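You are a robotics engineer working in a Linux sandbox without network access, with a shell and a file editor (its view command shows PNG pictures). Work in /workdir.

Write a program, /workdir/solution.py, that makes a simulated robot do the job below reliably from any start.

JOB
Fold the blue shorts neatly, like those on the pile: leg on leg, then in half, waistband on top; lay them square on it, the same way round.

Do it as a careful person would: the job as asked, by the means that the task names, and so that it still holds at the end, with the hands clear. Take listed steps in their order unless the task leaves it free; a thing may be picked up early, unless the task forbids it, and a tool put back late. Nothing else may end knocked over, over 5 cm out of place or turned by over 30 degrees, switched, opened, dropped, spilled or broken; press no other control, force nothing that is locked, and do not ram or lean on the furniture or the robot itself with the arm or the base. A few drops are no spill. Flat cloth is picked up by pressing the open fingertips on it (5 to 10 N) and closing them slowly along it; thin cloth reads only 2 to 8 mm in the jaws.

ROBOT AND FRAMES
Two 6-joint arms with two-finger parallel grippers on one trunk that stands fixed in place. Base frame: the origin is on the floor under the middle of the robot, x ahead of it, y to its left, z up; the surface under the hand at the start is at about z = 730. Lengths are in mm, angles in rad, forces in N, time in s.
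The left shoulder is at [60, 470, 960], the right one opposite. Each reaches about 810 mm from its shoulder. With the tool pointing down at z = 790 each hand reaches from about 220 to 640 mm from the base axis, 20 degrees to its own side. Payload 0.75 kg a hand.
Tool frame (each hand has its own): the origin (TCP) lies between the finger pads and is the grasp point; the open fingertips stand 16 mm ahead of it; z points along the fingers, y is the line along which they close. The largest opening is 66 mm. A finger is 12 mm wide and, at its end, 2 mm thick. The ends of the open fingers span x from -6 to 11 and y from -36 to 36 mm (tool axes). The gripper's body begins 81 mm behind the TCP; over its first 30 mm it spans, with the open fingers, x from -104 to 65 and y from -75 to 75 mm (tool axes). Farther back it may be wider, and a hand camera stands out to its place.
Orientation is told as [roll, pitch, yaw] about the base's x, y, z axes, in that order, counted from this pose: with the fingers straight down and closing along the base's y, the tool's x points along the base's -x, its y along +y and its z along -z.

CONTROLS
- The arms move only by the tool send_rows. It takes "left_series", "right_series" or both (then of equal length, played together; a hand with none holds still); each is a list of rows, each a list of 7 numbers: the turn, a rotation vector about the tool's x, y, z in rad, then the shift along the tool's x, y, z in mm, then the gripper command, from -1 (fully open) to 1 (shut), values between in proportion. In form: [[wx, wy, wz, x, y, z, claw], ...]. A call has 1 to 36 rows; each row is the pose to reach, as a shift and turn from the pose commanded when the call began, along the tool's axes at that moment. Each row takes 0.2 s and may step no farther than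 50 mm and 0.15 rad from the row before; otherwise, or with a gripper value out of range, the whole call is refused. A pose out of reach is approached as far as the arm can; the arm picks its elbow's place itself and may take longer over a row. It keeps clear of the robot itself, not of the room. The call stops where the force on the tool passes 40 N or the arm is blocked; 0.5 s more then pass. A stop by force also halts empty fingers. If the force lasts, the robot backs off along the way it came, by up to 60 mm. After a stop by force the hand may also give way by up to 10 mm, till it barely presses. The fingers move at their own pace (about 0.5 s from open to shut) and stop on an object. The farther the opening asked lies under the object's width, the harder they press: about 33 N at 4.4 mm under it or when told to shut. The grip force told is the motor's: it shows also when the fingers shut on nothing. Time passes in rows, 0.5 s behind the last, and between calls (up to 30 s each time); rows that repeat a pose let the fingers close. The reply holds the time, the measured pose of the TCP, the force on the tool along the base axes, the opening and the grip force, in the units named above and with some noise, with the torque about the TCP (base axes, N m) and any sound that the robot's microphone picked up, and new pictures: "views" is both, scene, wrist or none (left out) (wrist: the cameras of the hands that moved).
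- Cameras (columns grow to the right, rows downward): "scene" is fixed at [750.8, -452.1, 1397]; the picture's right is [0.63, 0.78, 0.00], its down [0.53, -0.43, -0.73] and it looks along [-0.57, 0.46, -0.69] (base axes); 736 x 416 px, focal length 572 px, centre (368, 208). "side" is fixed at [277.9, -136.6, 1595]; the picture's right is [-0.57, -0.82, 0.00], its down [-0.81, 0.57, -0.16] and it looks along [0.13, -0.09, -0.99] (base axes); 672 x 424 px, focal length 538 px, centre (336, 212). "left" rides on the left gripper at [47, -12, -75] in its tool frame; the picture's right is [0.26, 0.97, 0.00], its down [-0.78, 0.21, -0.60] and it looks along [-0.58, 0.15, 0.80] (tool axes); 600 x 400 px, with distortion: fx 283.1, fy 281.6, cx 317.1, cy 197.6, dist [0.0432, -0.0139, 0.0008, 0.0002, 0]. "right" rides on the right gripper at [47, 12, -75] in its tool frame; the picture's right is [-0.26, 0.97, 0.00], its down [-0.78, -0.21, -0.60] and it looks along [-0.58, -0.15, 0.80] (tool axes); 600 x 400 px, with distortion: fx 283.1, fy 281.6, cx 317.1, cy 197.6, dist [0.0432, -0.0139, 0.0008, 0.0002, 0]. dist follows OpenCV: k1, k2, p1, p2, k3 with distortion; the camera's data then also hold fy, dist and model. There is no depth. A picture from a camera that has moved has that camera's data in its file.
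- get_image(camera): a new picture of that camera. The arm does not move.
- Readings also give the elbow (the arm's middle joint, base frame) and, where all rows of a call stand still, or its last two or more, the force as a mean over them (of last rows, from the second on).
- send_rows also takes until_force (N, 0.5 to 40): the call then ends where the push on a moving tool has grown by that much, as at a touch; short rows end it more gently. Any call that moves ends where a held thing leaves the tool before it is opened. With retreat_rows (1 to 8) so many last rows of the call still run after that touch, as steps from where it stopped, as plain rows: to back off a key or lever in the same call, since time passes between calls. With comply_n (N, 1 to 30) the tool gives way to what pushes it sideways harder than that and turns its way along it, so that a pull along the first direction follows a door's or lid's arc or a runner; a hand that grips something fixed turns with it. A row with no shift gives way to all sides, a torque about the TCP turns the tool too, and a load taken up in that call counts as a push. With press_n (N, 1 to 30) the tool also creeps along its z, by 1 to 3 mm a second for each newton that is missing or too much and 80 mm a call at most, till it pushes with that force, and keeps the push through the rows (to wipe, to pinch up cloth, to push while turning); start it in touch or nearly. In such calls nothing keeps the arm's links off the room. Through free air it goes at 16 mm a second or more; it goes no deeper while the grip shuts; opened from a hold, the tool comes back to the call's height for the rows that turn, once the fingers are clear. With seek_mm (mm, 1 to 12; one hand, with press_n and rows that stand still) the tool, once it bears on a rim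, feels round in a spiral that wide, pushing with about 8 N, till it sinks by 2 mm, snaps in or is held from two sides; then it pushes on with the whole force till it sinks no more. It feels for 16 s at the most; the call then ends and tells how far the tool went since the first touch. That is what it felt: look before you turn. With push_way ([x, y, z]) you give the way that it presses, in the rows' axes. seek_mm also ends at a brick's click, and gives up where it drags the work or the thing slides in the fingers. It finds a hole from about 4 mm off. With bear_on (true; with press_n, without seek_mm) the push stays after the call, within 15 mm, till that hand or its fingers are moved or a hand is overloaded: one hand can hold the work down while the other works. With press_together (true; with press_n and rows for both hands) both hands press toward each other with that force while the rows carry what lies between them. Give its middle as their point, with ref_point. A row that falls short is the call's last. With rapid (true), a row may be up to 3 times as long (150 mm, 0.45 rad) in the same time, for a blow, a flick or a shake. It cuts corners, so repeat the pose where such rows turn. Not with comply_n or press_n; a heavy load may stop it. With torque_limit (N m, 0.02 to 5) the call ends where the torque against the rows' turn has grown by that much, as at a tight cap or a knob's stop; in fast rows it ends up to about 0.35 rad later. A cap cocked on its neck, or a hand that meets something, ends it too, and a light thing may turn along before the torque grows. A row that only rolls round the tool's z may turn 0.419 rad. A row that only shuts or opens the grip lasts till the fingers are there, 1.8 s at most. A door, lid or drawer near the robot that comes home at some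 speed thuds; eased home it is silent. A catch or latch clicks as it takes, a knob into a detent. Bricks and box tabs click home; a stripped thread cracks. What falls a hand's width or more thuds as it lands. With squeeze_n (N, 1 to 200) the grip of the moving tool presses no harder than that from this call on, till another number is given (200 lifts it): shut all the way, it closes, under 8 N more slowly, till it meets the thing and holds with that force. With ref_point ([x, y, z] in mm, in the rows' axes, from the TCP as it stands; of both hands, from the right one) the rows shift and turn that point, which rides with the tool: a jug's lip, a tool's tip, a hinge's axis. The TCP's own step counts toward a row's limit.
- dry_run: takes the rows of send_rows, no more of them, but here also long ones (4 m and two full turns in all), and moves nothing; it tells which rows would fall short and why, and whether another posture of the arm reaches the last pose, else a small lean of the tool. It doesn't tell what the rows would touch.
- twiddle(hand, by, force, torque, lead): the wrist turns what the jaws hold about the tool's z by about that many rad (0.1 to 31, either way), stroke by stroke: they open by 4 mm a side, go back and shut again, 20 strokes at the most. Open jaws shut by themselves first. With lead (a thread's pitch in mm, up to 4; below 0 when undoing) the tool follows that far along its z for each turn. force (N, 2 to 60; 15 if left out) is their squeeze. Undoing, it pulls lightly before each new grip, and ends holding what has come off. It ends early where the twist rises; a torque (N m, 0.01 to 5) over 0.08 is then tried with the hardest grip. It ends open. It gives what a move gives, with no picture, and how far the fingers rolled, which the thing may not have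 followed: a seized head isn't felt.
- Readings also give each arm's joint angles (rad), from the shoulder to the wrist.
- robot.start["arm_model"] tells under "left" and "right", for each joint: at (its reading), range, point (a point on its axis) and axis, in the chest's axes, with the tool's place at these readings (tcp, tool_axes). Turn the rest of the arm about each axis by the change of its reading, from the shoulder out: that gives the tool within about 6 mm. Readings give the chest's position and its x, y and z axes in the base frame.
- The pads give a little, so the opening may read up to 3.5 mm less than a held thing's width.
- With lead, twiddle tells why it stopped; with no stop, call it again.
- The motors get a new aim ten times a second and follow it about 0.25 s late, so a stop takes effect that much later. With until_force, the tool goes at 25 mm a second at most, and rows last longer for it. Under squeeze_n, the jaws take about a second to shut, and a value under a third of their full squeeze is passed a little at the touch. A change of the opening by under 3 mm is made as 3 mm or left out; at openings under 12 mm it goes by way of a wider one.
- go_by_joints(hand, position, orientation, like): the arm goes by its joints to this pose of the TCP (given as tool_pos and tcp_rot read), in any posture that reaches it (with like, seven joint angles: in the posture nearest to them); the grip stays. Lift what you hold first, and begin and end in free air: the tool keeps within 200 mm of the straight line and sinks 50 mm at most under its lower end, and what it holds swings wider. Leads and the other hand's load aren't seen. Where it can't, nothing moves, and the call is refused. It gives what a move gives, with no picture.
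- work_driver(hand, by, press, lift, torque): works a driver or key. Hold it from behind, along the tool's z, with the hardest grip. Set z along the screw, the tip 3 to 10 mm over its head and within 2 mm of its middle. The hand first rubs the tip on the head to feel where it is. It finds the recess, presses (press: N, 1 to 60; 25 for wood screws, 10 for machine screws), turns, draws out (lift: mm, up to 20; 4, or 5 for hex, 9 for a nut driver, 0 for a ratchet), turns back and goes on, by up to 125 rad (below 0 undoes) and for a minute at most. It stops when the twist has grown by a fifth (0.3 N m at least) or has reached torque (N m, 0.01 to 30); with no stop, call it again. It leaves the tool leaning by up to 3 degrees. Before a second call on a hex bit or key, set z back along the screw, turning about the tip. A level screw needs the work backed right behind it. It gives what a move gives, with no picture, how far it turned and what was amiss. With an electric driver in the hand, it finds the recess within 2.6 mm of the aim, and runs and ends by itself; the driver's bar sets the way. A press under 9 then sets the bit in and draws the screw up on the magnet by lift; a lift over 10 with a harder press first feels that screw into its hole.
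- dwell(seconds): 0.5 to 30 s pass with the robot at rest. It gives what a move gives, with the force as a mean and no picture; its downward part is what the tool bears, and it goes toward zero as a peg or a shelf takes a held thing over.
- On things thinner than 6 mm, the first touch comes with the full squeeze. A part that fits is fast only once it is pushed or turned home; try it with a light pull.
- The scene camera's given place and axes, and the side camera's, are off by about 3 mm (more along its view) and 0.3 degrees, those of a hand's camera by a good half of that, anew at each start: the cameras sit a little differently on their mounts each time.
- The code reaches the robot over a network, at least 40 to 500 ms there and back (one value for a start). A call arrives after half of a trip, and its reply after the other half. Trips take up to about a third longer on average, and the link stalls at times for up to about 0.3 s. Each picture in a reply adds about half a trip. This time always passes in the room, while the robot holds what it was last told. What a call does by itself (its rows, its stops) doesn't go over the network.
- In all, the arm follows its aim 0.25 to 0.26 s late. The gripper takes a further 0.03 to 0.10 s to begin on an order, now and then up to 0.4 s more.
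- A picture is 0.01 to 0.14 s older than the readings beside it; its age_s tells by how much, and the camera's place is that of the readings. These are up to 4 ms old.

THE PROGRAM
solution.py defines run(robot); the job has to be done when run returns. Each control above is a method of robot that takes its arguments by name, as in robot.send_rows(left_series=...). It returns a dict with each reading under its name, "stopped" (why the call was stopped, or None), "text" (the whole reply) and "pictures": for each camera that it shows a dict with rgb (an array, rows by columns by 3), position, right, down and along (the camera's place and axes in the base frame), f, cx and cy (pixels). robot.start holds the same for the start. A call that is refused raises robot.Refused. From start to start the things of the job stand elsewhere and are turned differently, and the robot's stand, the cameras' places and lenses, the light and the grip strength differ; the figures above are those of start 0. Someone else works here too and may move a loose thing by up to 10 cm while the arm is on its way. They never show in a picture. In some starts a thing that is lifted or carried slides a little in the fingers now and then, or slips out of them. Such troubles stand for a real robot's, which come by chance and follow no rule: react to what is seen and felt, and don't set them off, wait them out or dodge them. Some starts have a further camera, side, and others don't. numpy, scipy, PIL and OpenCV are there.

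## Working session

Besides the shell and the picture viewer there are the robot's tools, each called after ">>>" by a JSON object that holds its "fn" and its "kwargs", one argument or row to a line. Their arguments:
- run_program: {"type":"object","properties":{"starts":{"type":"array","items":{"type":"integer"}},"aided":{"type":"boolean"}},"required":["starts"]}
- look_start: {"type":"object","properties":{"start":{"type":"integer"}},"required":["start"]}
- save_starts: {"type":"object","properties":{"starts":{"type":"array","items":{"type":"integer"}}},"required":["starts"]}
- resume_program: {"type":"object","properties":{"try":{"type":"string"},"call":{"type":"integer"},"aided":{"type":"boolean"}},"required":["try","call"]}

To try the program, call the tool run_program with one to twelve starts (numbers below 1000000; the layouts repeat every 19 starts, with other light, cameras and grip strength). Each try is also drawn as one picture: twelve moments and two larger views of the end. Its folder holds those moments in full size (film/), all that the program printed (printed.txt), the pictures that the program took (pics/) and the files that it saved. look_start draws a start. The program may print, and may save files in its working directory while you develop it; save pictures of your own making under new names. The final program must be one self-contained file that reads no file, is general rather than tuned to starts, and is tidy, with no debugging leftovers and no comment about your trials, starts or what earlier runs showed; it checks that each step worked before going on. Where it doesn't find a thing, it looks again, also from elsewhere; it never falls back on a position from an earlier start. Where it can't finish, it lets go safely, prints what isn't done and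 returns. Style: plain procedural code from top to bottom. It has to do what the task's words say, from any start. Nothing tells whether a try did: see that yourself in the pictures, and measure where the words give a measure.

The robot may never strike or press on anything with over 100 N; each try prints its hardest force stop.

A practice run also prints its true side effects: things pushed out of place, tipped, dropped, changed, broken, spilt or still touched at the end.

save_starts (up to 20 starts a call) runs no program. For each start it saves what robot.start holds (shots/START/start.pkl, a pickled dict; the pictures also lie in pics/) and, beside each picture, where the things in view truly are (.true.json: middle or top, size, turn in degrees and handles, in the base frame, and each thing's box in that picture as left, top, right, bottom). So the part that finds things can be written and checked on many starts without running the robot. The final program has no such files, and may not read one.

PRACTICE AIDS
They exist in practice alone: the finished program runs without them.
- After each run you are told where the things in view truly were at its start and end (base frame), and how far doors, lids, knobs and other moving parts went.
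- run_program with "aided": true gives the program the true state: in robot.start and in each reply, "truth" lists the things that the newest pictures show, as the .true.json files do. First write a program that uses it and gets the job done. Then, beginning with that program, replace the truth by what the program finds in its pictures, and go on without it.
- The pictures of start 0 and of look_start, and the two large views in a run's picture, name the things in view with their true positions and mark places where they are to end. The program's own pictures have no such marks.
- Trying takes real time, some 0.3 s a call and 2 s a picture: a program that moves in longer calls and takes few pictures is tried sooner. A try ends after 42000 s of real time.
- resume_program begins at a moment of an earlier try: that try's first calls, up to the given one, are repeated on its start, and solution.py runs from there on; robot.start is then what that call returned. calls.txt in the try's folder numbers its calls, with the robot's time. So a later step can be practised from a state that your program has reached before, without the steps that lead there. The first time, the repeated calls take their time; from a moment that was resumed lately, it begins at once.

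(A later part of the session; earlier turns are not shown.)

```bash
cd /workdir && ls && cat fin/a.py
```

```text
dev
fin
pics
runs
shots
solution.py
start0
"""Folds the blue shorts like those on the pile and lays them square on it.

1. The arms and cameras are calibrated on the outline of the spread shorts.
2. The shorts are slid through a quarter turn, folded leg on leg, and slid back.
3. Only the right hand reaches the pile, so the pile is drawn up beside the shorts.
4. Both hands lift the shorts by the line of the second fold and lay them on the pile, waistband on top.
5. The pile is pushed back to where it stood.

A pose on the table is (x, y, angle). Outlines and spots on the shorts are (u, n): u runs from the hems towards the waist
(on folded shorts from the cross fold), n to the left of the centre seam. A tool is the matrix of the hand's axes.
"""
import cv2
import numpy as np
from scipy.optimize import least_squares
from scipy.spatial.transform import Rotation

LEFT, RIGHT = "left", "right"
HANDS = (LEFT, RIGHT)
SHOULDER = {LEFT: np.array([60.0, 470.0, 960.0]), RIGHT: np.array([60.0, -470.0, 960.0])}
FINGERS_DOWN = np.diag([-1.0, 1.0, -1.0])
TIP = 16.0                      # fingertips ahead of the TCP
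OPEN = 66.0

TABLE = 730.0
PILE_TOP = TABLE + 32
PILE_EDGE = TABLE + 19          # the level at which the pile's outline is seen
PACKET_EDGE = PILE_TOP + 12     # the same for the folded blue shorts on it

SIDE = np.array([(187, 0), (183, 8), (172, 15), (150, 19), (0, 35), (0, 318), (165, 303), (177, 298), (188, 287), (210, 286),
                 (250, 279), (300, 265), (350, 246), (400, 223), (440, 198), (483, 198), (478, 160), (478, 0)], float)
SPREAD = np.vstack([SIDE, SIDE[-2:0:-1] * [1, -1]])
HALVED = SIDE[::-1] * [1, -1]
FOLDED = np.array([(2, -9), (280, -4), (279, -201), (240, -202), (204, -222), (204, -297), (191, -298), (191, -311),
                   (60, -301), (3, -286)], float)
LENGTH = 480.0                  # from the hems to the waist
CENTRE = np.array([240.0, 0.0])     # of the spread shorts
MIDDLE = np.array([139.0, -158.5])  # of folded shorts

MAP_X, MAP_Y, CELL = (-50.0, 1050.0), (-950.0, 600.0), 5.0
ARM_DOUBT = np.r_[[0.03] * 6, [0.003] * 3, [0.003] * 3, [1.5] * 3]   # joint offsets, joint sag, the camera's turn and shift
MOUNT_DOUBT = np.r_[[0.005] * 3, [3.0] * 3]                          # a fixed camera's turn and shift

# The last reply, each camera's errors and colour cast, and for each hand its plan (where it is meant to be),
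# its aim (what it was told) and its trim (the difference).
state = {}


class Failed(Exception):
    """A step could not be done."""


# ---------------------------------------------------------------- geometry

def unit(angle):
    return np.array([np.cos(angle), np.sin(angle)])


def axes(angle):
    return np.array([unit(angle), unit(angle + np.pi / 2)])


def world(pose, spots):
    return pose[:2] + np.asarray(spots, float) @ axes(pose[2])


def local(pose, places):
    return (np.asarray(places, float) - pose[:2]) @ axes(pose[2]).T


def leftward(pose):
    return unit(pose[2] + np.pi / 2)


def placed(spot, place, angle):
    """The pose that puts a spot of an outline at this place."""
    return np.r_[np.asarray(place, float) - np.asarray(spot, float) @ axes(angle), angle]


def at_height(place, z):
    return np.array([place[0], place[1], z], float)


def distance(place, other):
    return np.linalg.norm(np.subtract(place, other), axis=-1)


def apart(pose, other, spots):
    """How far the spots lie apart at most between two poses."""
    return distance(world(pose, spots), world(other, spots)).max()


def turn(vector):
    return Rotation.from_rotvec(vector).as_matrix()


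def turn_vector(matrix):
    return Rotation.from_matrix(matrix).as_rotvec()


def grid(xs, ys):
    return np.stack(np.meshgrid(xs, ys, indexing="ij"), -1)


def outside(outline, spots):
    """The distance of the spots from an outline, negative inside it."""
    edge = np.roll(outline, -1, 0) - outline
    offset = spots[:, None] - outline
    rest = offset - np.clip((offset * edge).sum(2) / (edge * edge).sum(1), 0, 1)[..., None] * edge
    gap = np.hypot(rest[..., 0], rest[..., 1]).min(1)
    with np.errstate(divide="ignore", invalid="ignore"):
        share = offset[..., 1] / edge[:, 1]
        crossed = (share >= 0) & (share < 1) & (offset[..., 0] < share * edge[:, 0])
    return np.where(crossed.sum(1) % 2, -gap, gap)


# ---------------------------------------------------------------- where the hands truly are

def reading(hand, reply):
    """The fingertips' place and the tool, as the motors tell them."""
    tool = Rotation.from_euler("xyz", reply[hand + "_tcp_rot"]).as_matrix() @ FINGERS_DOWN
    return np.array(reply[hand + "_tool_pos"]) + TIP * tool[:, 2], tool


def error_twists(hand, reply, point):
    """Turn and shift at a point on the hand for each unit of joint offset, joint sag and camera mount error."""
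    model = state["model"][hand]
    rotation, shift, joints = np.eye(3), np.zeros(3), []
    for place, axis, was, now in zip(model["point"], model["axis"], model["at"], reply[hand + "_joint angles"]):
        place, axis = rotation @ place + shift, rotation @ axis
        if axis.any():
            joints.append((place + reply["chest position"], axis))
            step = turn(axis * (now - was))
            rotation, shift = step @ rotation, step @ (shift - place) + place
    places, ways = np.array(joints).transpose(1, 0, 2)
    offsets = np.c_[ways, np.cross(ways, point - places)]
    tip, tool = reading(hand, reply)
    weights = [(8, (places[1] + places[2]) / 2), (4, places[2]), (7, (places[2] + places[4]) / 2), (10, tip - 120 * tool[:, 2])]
    sags = []
    for joint, first in ((1, 0), (2, 2), (4, 3)):
        moment = sum(np.cross(place - places[joint], [0, 0, -weight / 1000]) for weight, place in weights[first:])
        sags.append(offsets[joint] * (moment @ ways[joint]))
    return np.vstack([offsets, sags, np.kron(np.eye(2), tool.T)])


def where(hand):
    """The fingertips' true place and the true tool."""
    tip, tool = reading(hand, state["reply"])
    twist = state["error"][hand][:9] @ error_twists(hand, state["reply"], tip)[:9]
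    return tip + twist[3:], turn(twist[:3]) @ tool


def holds(hand, width):
    """Whether the shut fingers have cloth of at least this thickness between them."""
    return state["plan"][hand][2] == 0 and state["reply"][hand + "_grip_width"] >= width


# ---------------------------------------------------------------- pictures

def chroma(rgb):
    """Blueness, greenness and brightness of each pixel."""
    log = np.log(cv2.GaussianBlur(rgb.astype(np.float32), (0, 0), 0.9) + 4)
    return log[..., 2] - log[..., 0], log[..., 1] - (log[..., 0] + log[..., 2]) / 2, np.exp(log.max(2))


def colour_cast(pictures):
    """A camera's cast: the shift that brings its commonest hues onto denim blue, wood and grey."""
    blueness, greenness, bright = np.hstack([np.array(chroma(picture["rgb"])).reshape(3, -1) for picture in pictures])
    hues, shifts = np.arange(-1.5, 1.5, 0.02), np.arange(-0.45, 0.46, 0.02)
    counts = np.sqrt(np.convolve(np.histogram(blueness[bright > 50], len(hues), (-1.51, 1.49))[0], np.hanning(11), "same"))
    scores = sum(share * np.interp(shifts + hue, hues, counts) for hue, share in ((0.5, 1), (-0.71, 1), (-0.02, 0.5)))
    shift = shifts[scores.argmax()]
    blue = (np.abs(blueness - shift - 0.5) < 0.15) & (bright > 50)
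    return shift, np.median(greenness[blue]) + 0.03 if blue.sum() > 500 else 0.0


def near(mask, radius):
    solid = cv2.morphologyEx(mask.astype(np.uint8), cv2.MORPH_OPEN, np.ones((3, 3), np.uint8))
    return cv2.dilate(solid, cv2.getStructuringElement(cv2.MORPH_ELLIPSE, (2 * radius + 1,) * 2)) > 0


def crossings(field, allowed):
    """Sub-pixel places where the field changes its sign."""
    found = []
    for down, right in ((1, 0), (0, 1)):
        here, there = field[:-1, :-1], field[down:field.shape[0] - 1 + down, right:field.shape[1] - 1 + right]
        rows, columns = np.nonzero((here * there < 0) & allowed[:-1, :-1])
        share = here[rows, columns] / (here[rows, columns] - there[rows, columns])
        found.append(np.c_[columns + share * right, rows + share * down])
    return np.vstack(found)


def make_view(camera, reply):
    """A picture sorted into blue, red and wood, with the sight lines to the edges of the blue and of the red."""
    picture = reply["pictures"][camera]
    blueness, greenness, bright = chroma(picture["rgb"])
    blueness, greenness = blueness - state["cast"][camera][0], greenness - state["cast"][camera][1]
    blue = (blueness > 0.22) & (np.abs(greenness) < 0.13) & (bright > 25)
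    wood = (blueness < -0.4) & (greenness > -0.08) & (greenness < 0.2) & (bright > 40)
    red = (blueness < -0.35) & (greenness < -0.19) & (bright > 35)
    lens = np.array([[picture["f"], 0, picture["cx"]], [0, picture.get("fy", picture["f"]), picture["cy"]], [0, 0, 1]], float)
    view = {"camera": camera, "blue": blue, "red": red, "wood": wood, "lens": lens, "lines": {},
            "distortion": np.array(picture.get("dist", np.zeros(5)), float), "origin": np.array(picture["position"], float),
            "axes": np.array([picture["right"], picture["down"], picture["along"]], float)}
    view["twists"] = error_twists(camera, reply, view["origin"]) if camera in HANDS else np.eye(6)
    edges = {"blue": crossings(blueness + 0.08, near(blue, 4) & near(wood | red, 4)),
             "red": crossings(greenness + 0.17, near(red, 4) & ~near(blue, 4))}
    for colour, pixels in edges.items():
        pixels = pixels[::1 + len(pixels) // 400]
        flat = cv2.undistortPoints(pixels[:, None], lens, view["distortion"])[:, 0] if len(pixels) else pixels
        view["lines"][colour] = np.c_[flat, np.ones(len(flat))]
    return view


def camera_pose(view, error=None):
    twist = (state["error"][view["camera"]] if error is None else error) @ view["twists"]
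    return view["origin"] + twist[3:], view["axes"] @ turn(twist[:3]).T


def on_plane(view, lines, z, error=None):
    """Where sight lines meet the level z, and how many millimetres a pixel spans there."""
    origin, frame = camera_pose(view, error)
    ways = lines @ frame
    length = (z - origin[2]) / np.minimum(ways[:, 2], -1e-3)
    return origin[:2] + length[:, None] * ways[:, :2], length * np.linalg.norm(ways, axis=1) / view["lens"][0, 0]


def sample(view, image, places, z):
    """What an image of this view shows at places on the level z; 0 outside the picture."""
    origin, frame = camera_pose(view)
    seen = (places - origin[:2]) @ frame[:, :2].T + (z - origin[2]) * frame[:, 2]
    flat = seen[..., :2] / np.maximum(seen[..., 2:], 1e-3)
    radius = np.minimum((flat ** 2).sum(-1, keepdims=True), 3)
    bent = flat * (1 + view["distortion"][0] * radius + view["distortion"][1] * radius ** 2)
    pixels = bent * np.diag(view["lens"])[:2] + view["lens"][:2, 2]
    return cv2.remap(image.astype(np.float32), np.clip(pixels, -9, 9999).astype(np.float32), None, cv2.INTER_LINEAR)


def evidence(views, colour, places, z):
    """From 1 where the views show the colour to -1 where they show what lies under it; 0 where nothing is seen."""
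    total = 0
    for view in views:
        under = view["wood"] | view["red"] if colour == "blue" else view["wood"]
        total = total + sample(view, view[colour] * 1.0 - under, places, z)
    return np.clip(total, -1, 1)


def edge_points(views, colour, z):
    found = [on_plane(view, view["lines"][colour], z) for view in views]
    return np.vstack([places[span < 3.5] for places, span in found])


# ---------------------------------------------------------------- finding outlines

def search(views, colour, outline, z, angle):
    """The rough pose, turned by about this angle, at which the outline best encloses the colour; None if there is none."""
    seen = evidence(views, colour, grid(np.arange(*MAP_X, CELL), np.arange(*MAP_Y, CELL)), z).astype(np.float32)
    best_score, best = 0.5, None
    for tried in angle + np.arange(-0.6, 0.61, 0.04):
        corners = outline @ axes(tried)
        low = corners.min(0) - 30
        inner = np.zeros(((corners.max(0) + 30 - low) / CELL).astype(int), np.uint8)
        cv2.fillPoly(inner, [np.round((corners - low)[:, ::-1] / CELL).astype(np.int32)], 1)
        pattern = 2 * inner.astype(np.float32) - cv2.dilate(inner, np.ones((11, 11), np.uint8))
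        scores = cv2.matchTemplate(seen, pattern, cv2.TM_CCORR) / inner.sum()
        cell = np.unravel_index(scores.argmax(), scores.shape)
        if scores[cell] > best_score:
            best_score, best = scores[cell], np.r_[[MAP_X[0], MAP_Y[0]] + CELL * np.array(cell) - low, tried]
    return best


def refine(points, outline, pose, gates=(25, 12)):
    """The pose that lays the outline on the edge points near it; None if they are too few."""
    for gate in gates:
        chosen = points[np.abs(outside(outline, local(pose, points))) < gate]
        if len(chosen) < 40:
            return None
        pose = least_squares(lambda p: outside(outline, local(p, chosen)), pose, loss="cauchy", f_scale=gate / 4, x_scale=[1, 1, 0.004]).x
    return pose


def find(views, colour, outline, z, angle):
    rough = search(views, colour, outline, z, angle)
    return None if rough is None else refine(edge_points(views, colour, z), outline, rough)


def mismatch(views, colour, outline, pose, z):
    """The share of what is seen along the outline that has the wrong colour for this pose."""
    spots = grid(np.arange(-80.0, 570, 10), np.arange(-400.0, 410, 10))
    gap = outside(outline, spots.reshape(-1, 2)).reshape(spots.shape[:2])
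    seen = evidence(views, colour, world(pose, spots), z) * np.sign(gap) * (np.abs(gap) > 20) * (np.abs(gap) < 80)
    return (seen > 0.5).sum() / ((np.abs(seen) > 0.5).sum() + 50)


def offset_seen(views, hand, outline, pose, spot, z):
    """How far the blue edges round a spot lie from where the pose has them, in this hand's view; None if they aren't seen."""
    points = edge_points([view for view in views if view["camera"] == hand], "blue", z)
    shift = np.zeros(2)
    for gate in (45, 15, 6):
        spots = local(pose, points - shift)
        chosen = points[(np.abs(outside(outline, spots)) < gate) & (distance(spots, spot) < 55 + gate)]
        if len(chosen) < 15:
            return None
        shift = least_squares(lambda s: np.r_[outside(outline, local(pose, chosen - s)), 0.2 * s], shift, loss="soft_l1", f_scale=gate / 5).x
    return shift


def calibrate(views, pose):
    """Fits the errors of all cameras and joints, and the pose of the spread shorts, to the shorts' edges. Also tells the misfit."""
    cameras = sorted({view["camera"] for view in views})
    doubts = [ARM_DOUBT if camera in HANDS else MOUNT_DOUBT for camera in cameras]
    cuts = np.cumsum([len(doubt) for doubt in doubts])

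    def unpack(x):
        *parts, shift = np.split(x, cuts)
        return {camera: part * doubt for camera, part, doubt in zip(cameras, parts, doubts)}, pose + shift * [5, 5, 0.02]
< truncated lines 324-391 >
...here it stands."""
    (tip, tool), (true_tip, true_tool) = reading(hand, state["reply"]), where(hand)
    state["aim"][hand] = (tip, tool)
    state["plan"][hand] = (true_tip, true_tool, state["plan"][hand][2])
    state["trim"][hand] = (tip - true_tip, tool @ true_tool.T)


def play(robot, paths, views=None, **options):
    """Runs rows of (fingertip place, tool, opening) for each hand."""
    count = max(len(path) for path in paths.values())
    paths = {hand: path + path[-1:] * (count - len(path)) for hand, path in paths.items()}
    for first in range(0, count, 36):
        series = {"views": views} if views and first + 36 >= count else {}
        for hand, path in paths.items():
            (first_tip, first_tool), (shift, rotation) = state["aim"][hand], state["trim"][hand]
            rows = series[hand + "_series"] = []
            for row in path[first:first + 36]:
                tip, tool = row[0] + shift, rotation @ row[1]
                step = first_tool.T @ (tip - TIP * tool[:, 2] - first_tip + TIP * first_tool[:, 2])
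                rows.append(np.r_[turn_vector(first_tool.T @ tool), step, np.clip(1 - 2 * row[2] / OPEN, -1, 1)].tolist())
                state["aim"][hand], state["plan"][hand] = (tip, tool), row
        try:
            state["reply"] = robot.send_rows(**series, **options)
            trouble = state["reply"]["stopped"] or ("out of reach" if "out of reach" in state["reply"]["text"] else None)
        except robot.Refused as refusal:
            trouble = refusal
        if trouble:
            for hand in paths:
                take_bearings(hand)
            raise Failed(f"a move ended early ({trouble})")


def move(robot, ways, step=45.0, hold=0, **options):
    """Leads the hands together through waypoints of (fingertip place, tool, opening); what one leaves out stays as it is."""
    paths = {}
    for hand in ways:
        (tip, tool), (shift, rotation) = state["aim"][hand], state["trim"][hand]
        paths[hand] = [(tip - shift, rotation.T @ tool, state["plan"][hand][2])]
    last = {hand: state["plan"][hand] for hand in ways}
    for index in range(max(len(way) for way in ways.values())):
        legs, count = {}, 1
        for hand, way in ways.items():
            start, given = paths[hand][-1], way[min(index, len(way) - 1)]
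            goal = last[hand] = (*given, *last[hand][len(given):])
            shift, spin = goal[0] - start[0], turn_vector(goal[1] @ start[1].T)
            legs[hand] = (start, shift, spin, goal[2])
            count = max(count, int(np.ceil(np.linalg.norm(shift) / step)), int(np.ceil(np.linalg.norm(spin) / 0.14)))
        for hand, ((tip, tool, gap), shift, spin, opening) in legs.items():
            for share in np.arange(1, count + 1) / count:
                paths[hand].append((tip + share * shift, turn(share * spin) @ tool, (1 - share) * gap + share * opening))
    play(robot, {hand: path[1:] + path[-1:] * hold for hand, path in paths.items()}, **options)


def carry(robot, ways, **options):
    """Moves through waypoints of (fingertip place, yaw), leaning the tools no more than their reach needs."""
    move(robot, {hand: [(tip, leaning(hand, tip, yaw)) for tip, yaw in way] for hand, way in ways.items()}, 35, **options)


def miss(hand):
    """The shift and the turn from where the hand truly stands to where it is meant to be."""
    (tip, tool), (goal_tip, goal_tool, _) = where(hand), state["plan"][hand]
    return goal_tip - tip, turn_vector(goal_tool @ tool.T)


def trim(hands):
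    """Adds what the soft joints leave the hands short by to their next commands."""
    for hand in hands:
        (shift, rotation), (short, twist) = state["trim"][hand], miss(hand)
        state["trim"][hand] = (shift + np.clip(short * [0.9, 0.9, 0.7], -20, 20), turn(np.clip(twist, -0.07, 0.07)) @ rotation)


def retarget(hand, shift):
    """Shifts the place where the hand is meant to be; settle then takes it there."""
    state["plan"][hand] = (state["plan"][hand][0] + shift, *state["plan"][hand][1:])
    state["trim"][hand] = (state["trim"][hand][0] - shift, state["trim"][hand][1])


def settle(robot, hands, tolerance):
    """Comes down afresh on the same place, with trimmed commands, until the hands truly stand there."""
    for _ in range(3):
        misses = {hand: miss(hand) for hand in hands}
        hands = [hand for hand, (short, twist) in misses.items()
                 if np.linalg.norm(short * [1, 1, 0.35]) > tolerance or np.linalg.norm(twist) > 0.007 * tolerance]
        if not hands:
            return
        trim(hands)
        plans = {hand: state["plan"][hand] for hand in hands}
        move(robot, {hand: [(tip - back * tool[:, 2],) for back in (40, 40, 20, 0)] for hand, (tip, tool, _) in plans.items()}, hold=1)


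def hover(robot, grips, z, **options):
    """Brings the hands over grips of (place, yaw, opening, dip). The finger that dip points to stands that much lower."""
    ways = {}
    for hand, (place, yaw, opening, dip) in grips.items():
        tool = turn(np.cross([0, 0, 1], at_height(dip, 0)) / opening) @ leaning(hand, at_height(place, z), yaw, True)
        tip = at_height(place, z + 23)
        ways[hand] = [(tip - 45 * tool[:, 2], tool, opening), (tip,)]
    move(robot, ways, hold=2, **options)


def pressing(place, tool, z):
    """Where to send fingertips that are to press on the level z: the farther the arm reaches, the more it gives."""
    return at_height(place, z + 6 - 22 * np.hypot(tool[0, 2], tool[1, 2]))


def touch(robot, hands, z):
    """Sets the fingertips on what lies under them, pressing on until each hand feels it."""
    rises = (6, 0, 0, 0, 0, 0)
    for _ in range(5):
        plans = {hand: state["plan"][hand] for hand in hands}
        paths = {hand: [(pressing(tip, tool, z + up), tool, gap) for up in rises] for hand, (tip, tool, gap) in plans.items()}
        try:
            play(robot, paths, press_n=4)
        except Failed:
            continue
        hands, rises = [hand for hand in hands if state["reply"][hand + "_force"][2] < 5], (0, 0, 0)
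        if not hands:
            return


def note_sinking(hands):
    """Brings plan and aim up to date with how far the hands sank while they pressed."""
    for hand in hands:
        tip, tool, opening = state["plan"][hand]
        sunk = at_height((0, 0), pressing(tip, tool, where(hand)[0][2] - 11)[2] - tip[2])
        state["aim"][hand] = (state["aim"][hand][0] + sunk, state["aim"][hand][1])
        state["plan"][hand] = (tip + sunk, tool, opening)


def shut(robot, shifts, force, pace):
    """Shuts the pressed fingertips along the cloth, by pace millimetres a row, while each hand moves by its shift."""
    paths = {hand: [] for hand in shifts}
    for hand, shift in shifts.items():
        tip, tool, opening = state["plan"][hand]
        for row, gap in enumerate([*np.arange(opening - pace, 12, -pace), 0.0]):
            share = min((opening - gap + pace / 2) / opening, 1)
            nudge = 0.15 * (-1) ** row      # a row without any shift would wait for the fingers
            paths[hand].append((tip + at_height(share * shift + nudge, 0), tool, gap))
    play(robot, paths, press_n=force)
    note_sinking(shifts)


def release(robot, hands, opening, sweeps=None, rises=(3, 8)):
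    """Opens the fingers and lifts them off; with sweeps they first brush aside, which lays a pinched edge out again."""
    paths = {hand: [] for hand in hands}
    for hand in hands:
        start, tool, gap = state["plan"][hand]
        for row, up in enumerate((*rises, 25, 55, 85), 1):
            tip = start + at_height(sweeps[hand] * min(row / len(rises), 1) if sweeps else (0, 0), up)
            paths[hand].append((tip, within_reach(hand, tip, tool), max(gap + (opening - gap) * min(row / 3, 1), 14)))
    play(robot, paths)


# ---------------------------------------------------------------- looking

def both(tip, yaw, tilt):
    """A post of (fingertip place, yaw, tilt) for the left hand, and its mirror image for the right."""
    return {LEFT: (tip, yaw, tilt), RIGHT: ((tip[0], -tip[1], tip[2]), -yaw, tilt)}


ROUND = (both((340, 190, 980), -0.3, 0.0), both((560, 230, 980), -2.0, 0.3), both((430, 250, 1100), -1.2, 0.0),
         both((290, 430, 1100), -0.6, -0.2))
HIGH_ROUND = (both((330, 250, 1130), -0.2, 0.0), both((450, 330, 1100), -1.5, 0.1), both((290, 560, 1100), 0.0, -0.1))
OVER_TURNED = both((440, 280, 1020), -1.0, 0.1)
OVER_CROSSWISE = both((400, 280, 1020), -1.0, 0.1)
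OVER_HALVED = {LEFT: ((380, 370, 1020), -0.6, 0.1), RIGHT: ((380, -80, 1020), 0.9, 0.2)}
ASIDE = both((340, 330, 1040), -0.5, 0.0)


def over_pile(pile):
    x, y = world(pile, MIDDLE)
    return {RIGHT: ((max(x - 130, 290), y - 40, 1080), 0.0, 0.0)}


def round_pile(pile):
    (x, y), side = world(pile, MIDDLE), world(pile, (MIDDLE[0], 0))[1]
    return [{RIGHT: ((max(x - 110, 285), y - 50, 1080), 0.0, -0.25), LEFT: ((x, side + 120, 1045), -1.4, 0.22)},
            {RIGHT: ((x + 10, y - 50, 1080), 0.0, 0.0)}]


def go_to(robot, post, **options):
    ways = {}
    for hand, (tip, yaw, tilt) in post.items():
        tip = np.array(tip, float)
        ways[hand] = [(tip, pointing(yaw, tilt, bearing(hand, tip)), OPEN)]
    move(robot, ways, **options)


def shoot(robot, *posts):
    """Takes the open hands to the posts for a picture each, then adds those of the fixed cameras."""
    shots = []
    for post in posts:
        go_to(robot, post, hold=2, views="wrist")
        shots += [(hand, state["reply"]) for hand in state["reply"]["pictures"]]
    return shots + [(camera, robot.get_image(camera=camera)) for camera in state["cameras"] if camera not in HANDS]


def look(robot, *posts):
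    return [make_view(*shot) for shot in shoot(robot, *posts)]


def last_views():
    return [make_view(camera, state["reply"]) for camera in state["reply"]["pictures"]]


def locate(robot, post, colour, outline, z, angle):
    """Finds an outline from a post, or else from all round, and makes sure that the cloth has that shape."""
    for posts in ((post,), HIGH_ROUND):
        views = look(robot, *posts)
        pose = find(views, colour, outline, z, angle)
        if pose is not None and mismatch(views, colour, outline, pose, z) < 0.12:
            return pose
    raise Failed(f"the {colour} shorts don't lie as they should")


def survey(robot):
    """Looks the table over from several sides, calibrates the arms and cameras, and finds the spread shorts and the pile."""
    for posts in (ROUND, HIGH_ROUND + ROUND):
        shots = shoot(robot, *posts)
        state["cast"] = {camera: colour_cast([reply["pictures"][camera] for name, reply in shots if name == camera])
                         for camera in state["cameras"]}
        views = [make_view(*shot) for shot in shots]
        shorts = search(views, "blue", SPREAD, TABLE + 3, 0.0)
        if shorts is None:
            continue
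        state["error"], shorts, misfit = calibrate(views, shorts)
        for hand in HANDS:
            take_bearings(hand)
        pile = find(views, "red", FOLDED, PILE_EDGE, 0.0)
        if misfit < 2 and pile is not None:
            return shorts, pile
    raise Failed("the spread shorts and the pile weren't found")


# ---------------------------------------------------------------- sliding and pinching cloth

def swing(start, end, count):
    """Poses on the way from one pose to another, turning about the one point that stays in place."""
    angle = end[2] - start[2]
    pivot = np.linalg.solve(np.eye(2) - axes(angle).T, end[:2] - start[:2] @ axes(angle))
    return [np.r_[pivot + (start[:2] - pivot) @ axes(angle * share), start[2] + angle * share] for share in np.linspace(0, 1, count)]


def glide(start, end, spot, count):
    """Poses on the way from one pose to another, with one spot going straight."""
    ends = [np.r_[world(pose, spot), pose[2]] for pose in (start, end)]
    return [placed(spot, (x, y), angle) for x, y, angle in np.linspace(*ends, count)]


def clear_of(pile, outline, pose, gap):
    """The pose, moved to the left as far as is needed to leave a gap to the pile."""
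    return pose + [0, max(world(pile, FOLDED)[:, 1].max() + gap - world(pose, outline)[:, 1].min(), 0), 0]


def slide(robot, outline, poses, spots, z, stretch):
    """Presses both hands on the shorts and slides them through the poses, drawing the cloth between the hands taut.

    It is left undone where the shorts no longer lie at the first pose; the caller looks at the outcome in any case."""
    yaws, spots = {}, dict(spots)
    for hand in HANDS:
        reaches = [distance(world(pose, spots[hand]), SHOULDER[hand][:2]) for pose in poses]
        farthest = poses[np.argmax(reaches)]
        yaws[hand] = bearing(hand, world(farthest, spots[hand])) - farthest[2]
        spots[hand] = spots[hand] - max(max(reaches) - 698, 0) * unit(yaws[hand])
    along = (spots[LEFT] - spots[RIGHT]) / distance(spots[LEFT], spots[RIGHT])
    ways = {hand: [] for hand in HANDS}
    for index, pose in enumerate(poses[1:], 1):
        for hand, sign in ((LEFT, 0.5), (RIGHT, -0.5)):
            place = world(pose, spots[hand] + sign * stretch * min(index / 3, 1) * along)
            tool = leaning(hand, at_height(place, z), pose[2] + yaws[hand], True)
            ways[hand].append((pressing(place, tool, z), tool))
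    try:
        hover(robot, {hand: (world(poses[0], spots[hand]), poses[0][2] + yaws[hand], 50.0, (0, 0)) for hand in HANDS}, z, views="wrist")
        if mismatch(last_views(), "blue", outline, poses[0], z) < 0.15:
            settle(robot, HANDS, 4)
            touch(robot, HANDS, z)
            move(robot, ways, 30, press_n=5)
            note_sinking(HANDS)
    except Failed as why:
        print("A slide was cut short:", why)
    release(robot, HANDS, 50.0)


def pinch(robot, outline, pose, edges, z, opening, beside, force, pace, follow):
    """Pinches edges given as (spot, side, yaw, dip): one finger lands so far beside the edge, the other on the cloth.

    While the fingers shut, the hand goes inward by the share follow of its opening, so that the outer finger scoops.
    Without follow the edge is a corner, and the hand is aimed at it in both directions."""
    out = {hand: side * leftward(pose) for hand, (_, side, _, _) in edges.items()}
    hover(robot, {hand: (world(pose, spot) - (opening / 2 - beside) * out[hand], pose[2] + yaw, opening, dip * out[hand])
                  for hand, (spot, _, yaw, dip) in edges.items()}, z, views="wrist")
    views = last_views()
    for hand, (spot, _, _, _) in edges.items():
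        offset = offset_seen(views, hand, outline, pose, spot, z)
        if offset is None:
            raise Failed(f"the edge to be pinched isn't under the {hand} hand")
        retarget(hand, at_height(offset @ out[hand] * out[hand] if follow else offset, 0))
    settle(robot, edges, 2.5)
    touch(robot, list(edges), z)
    shut(robot, {hand: -follow * opening * out[hand] for hand in edges}, force, pace)
```

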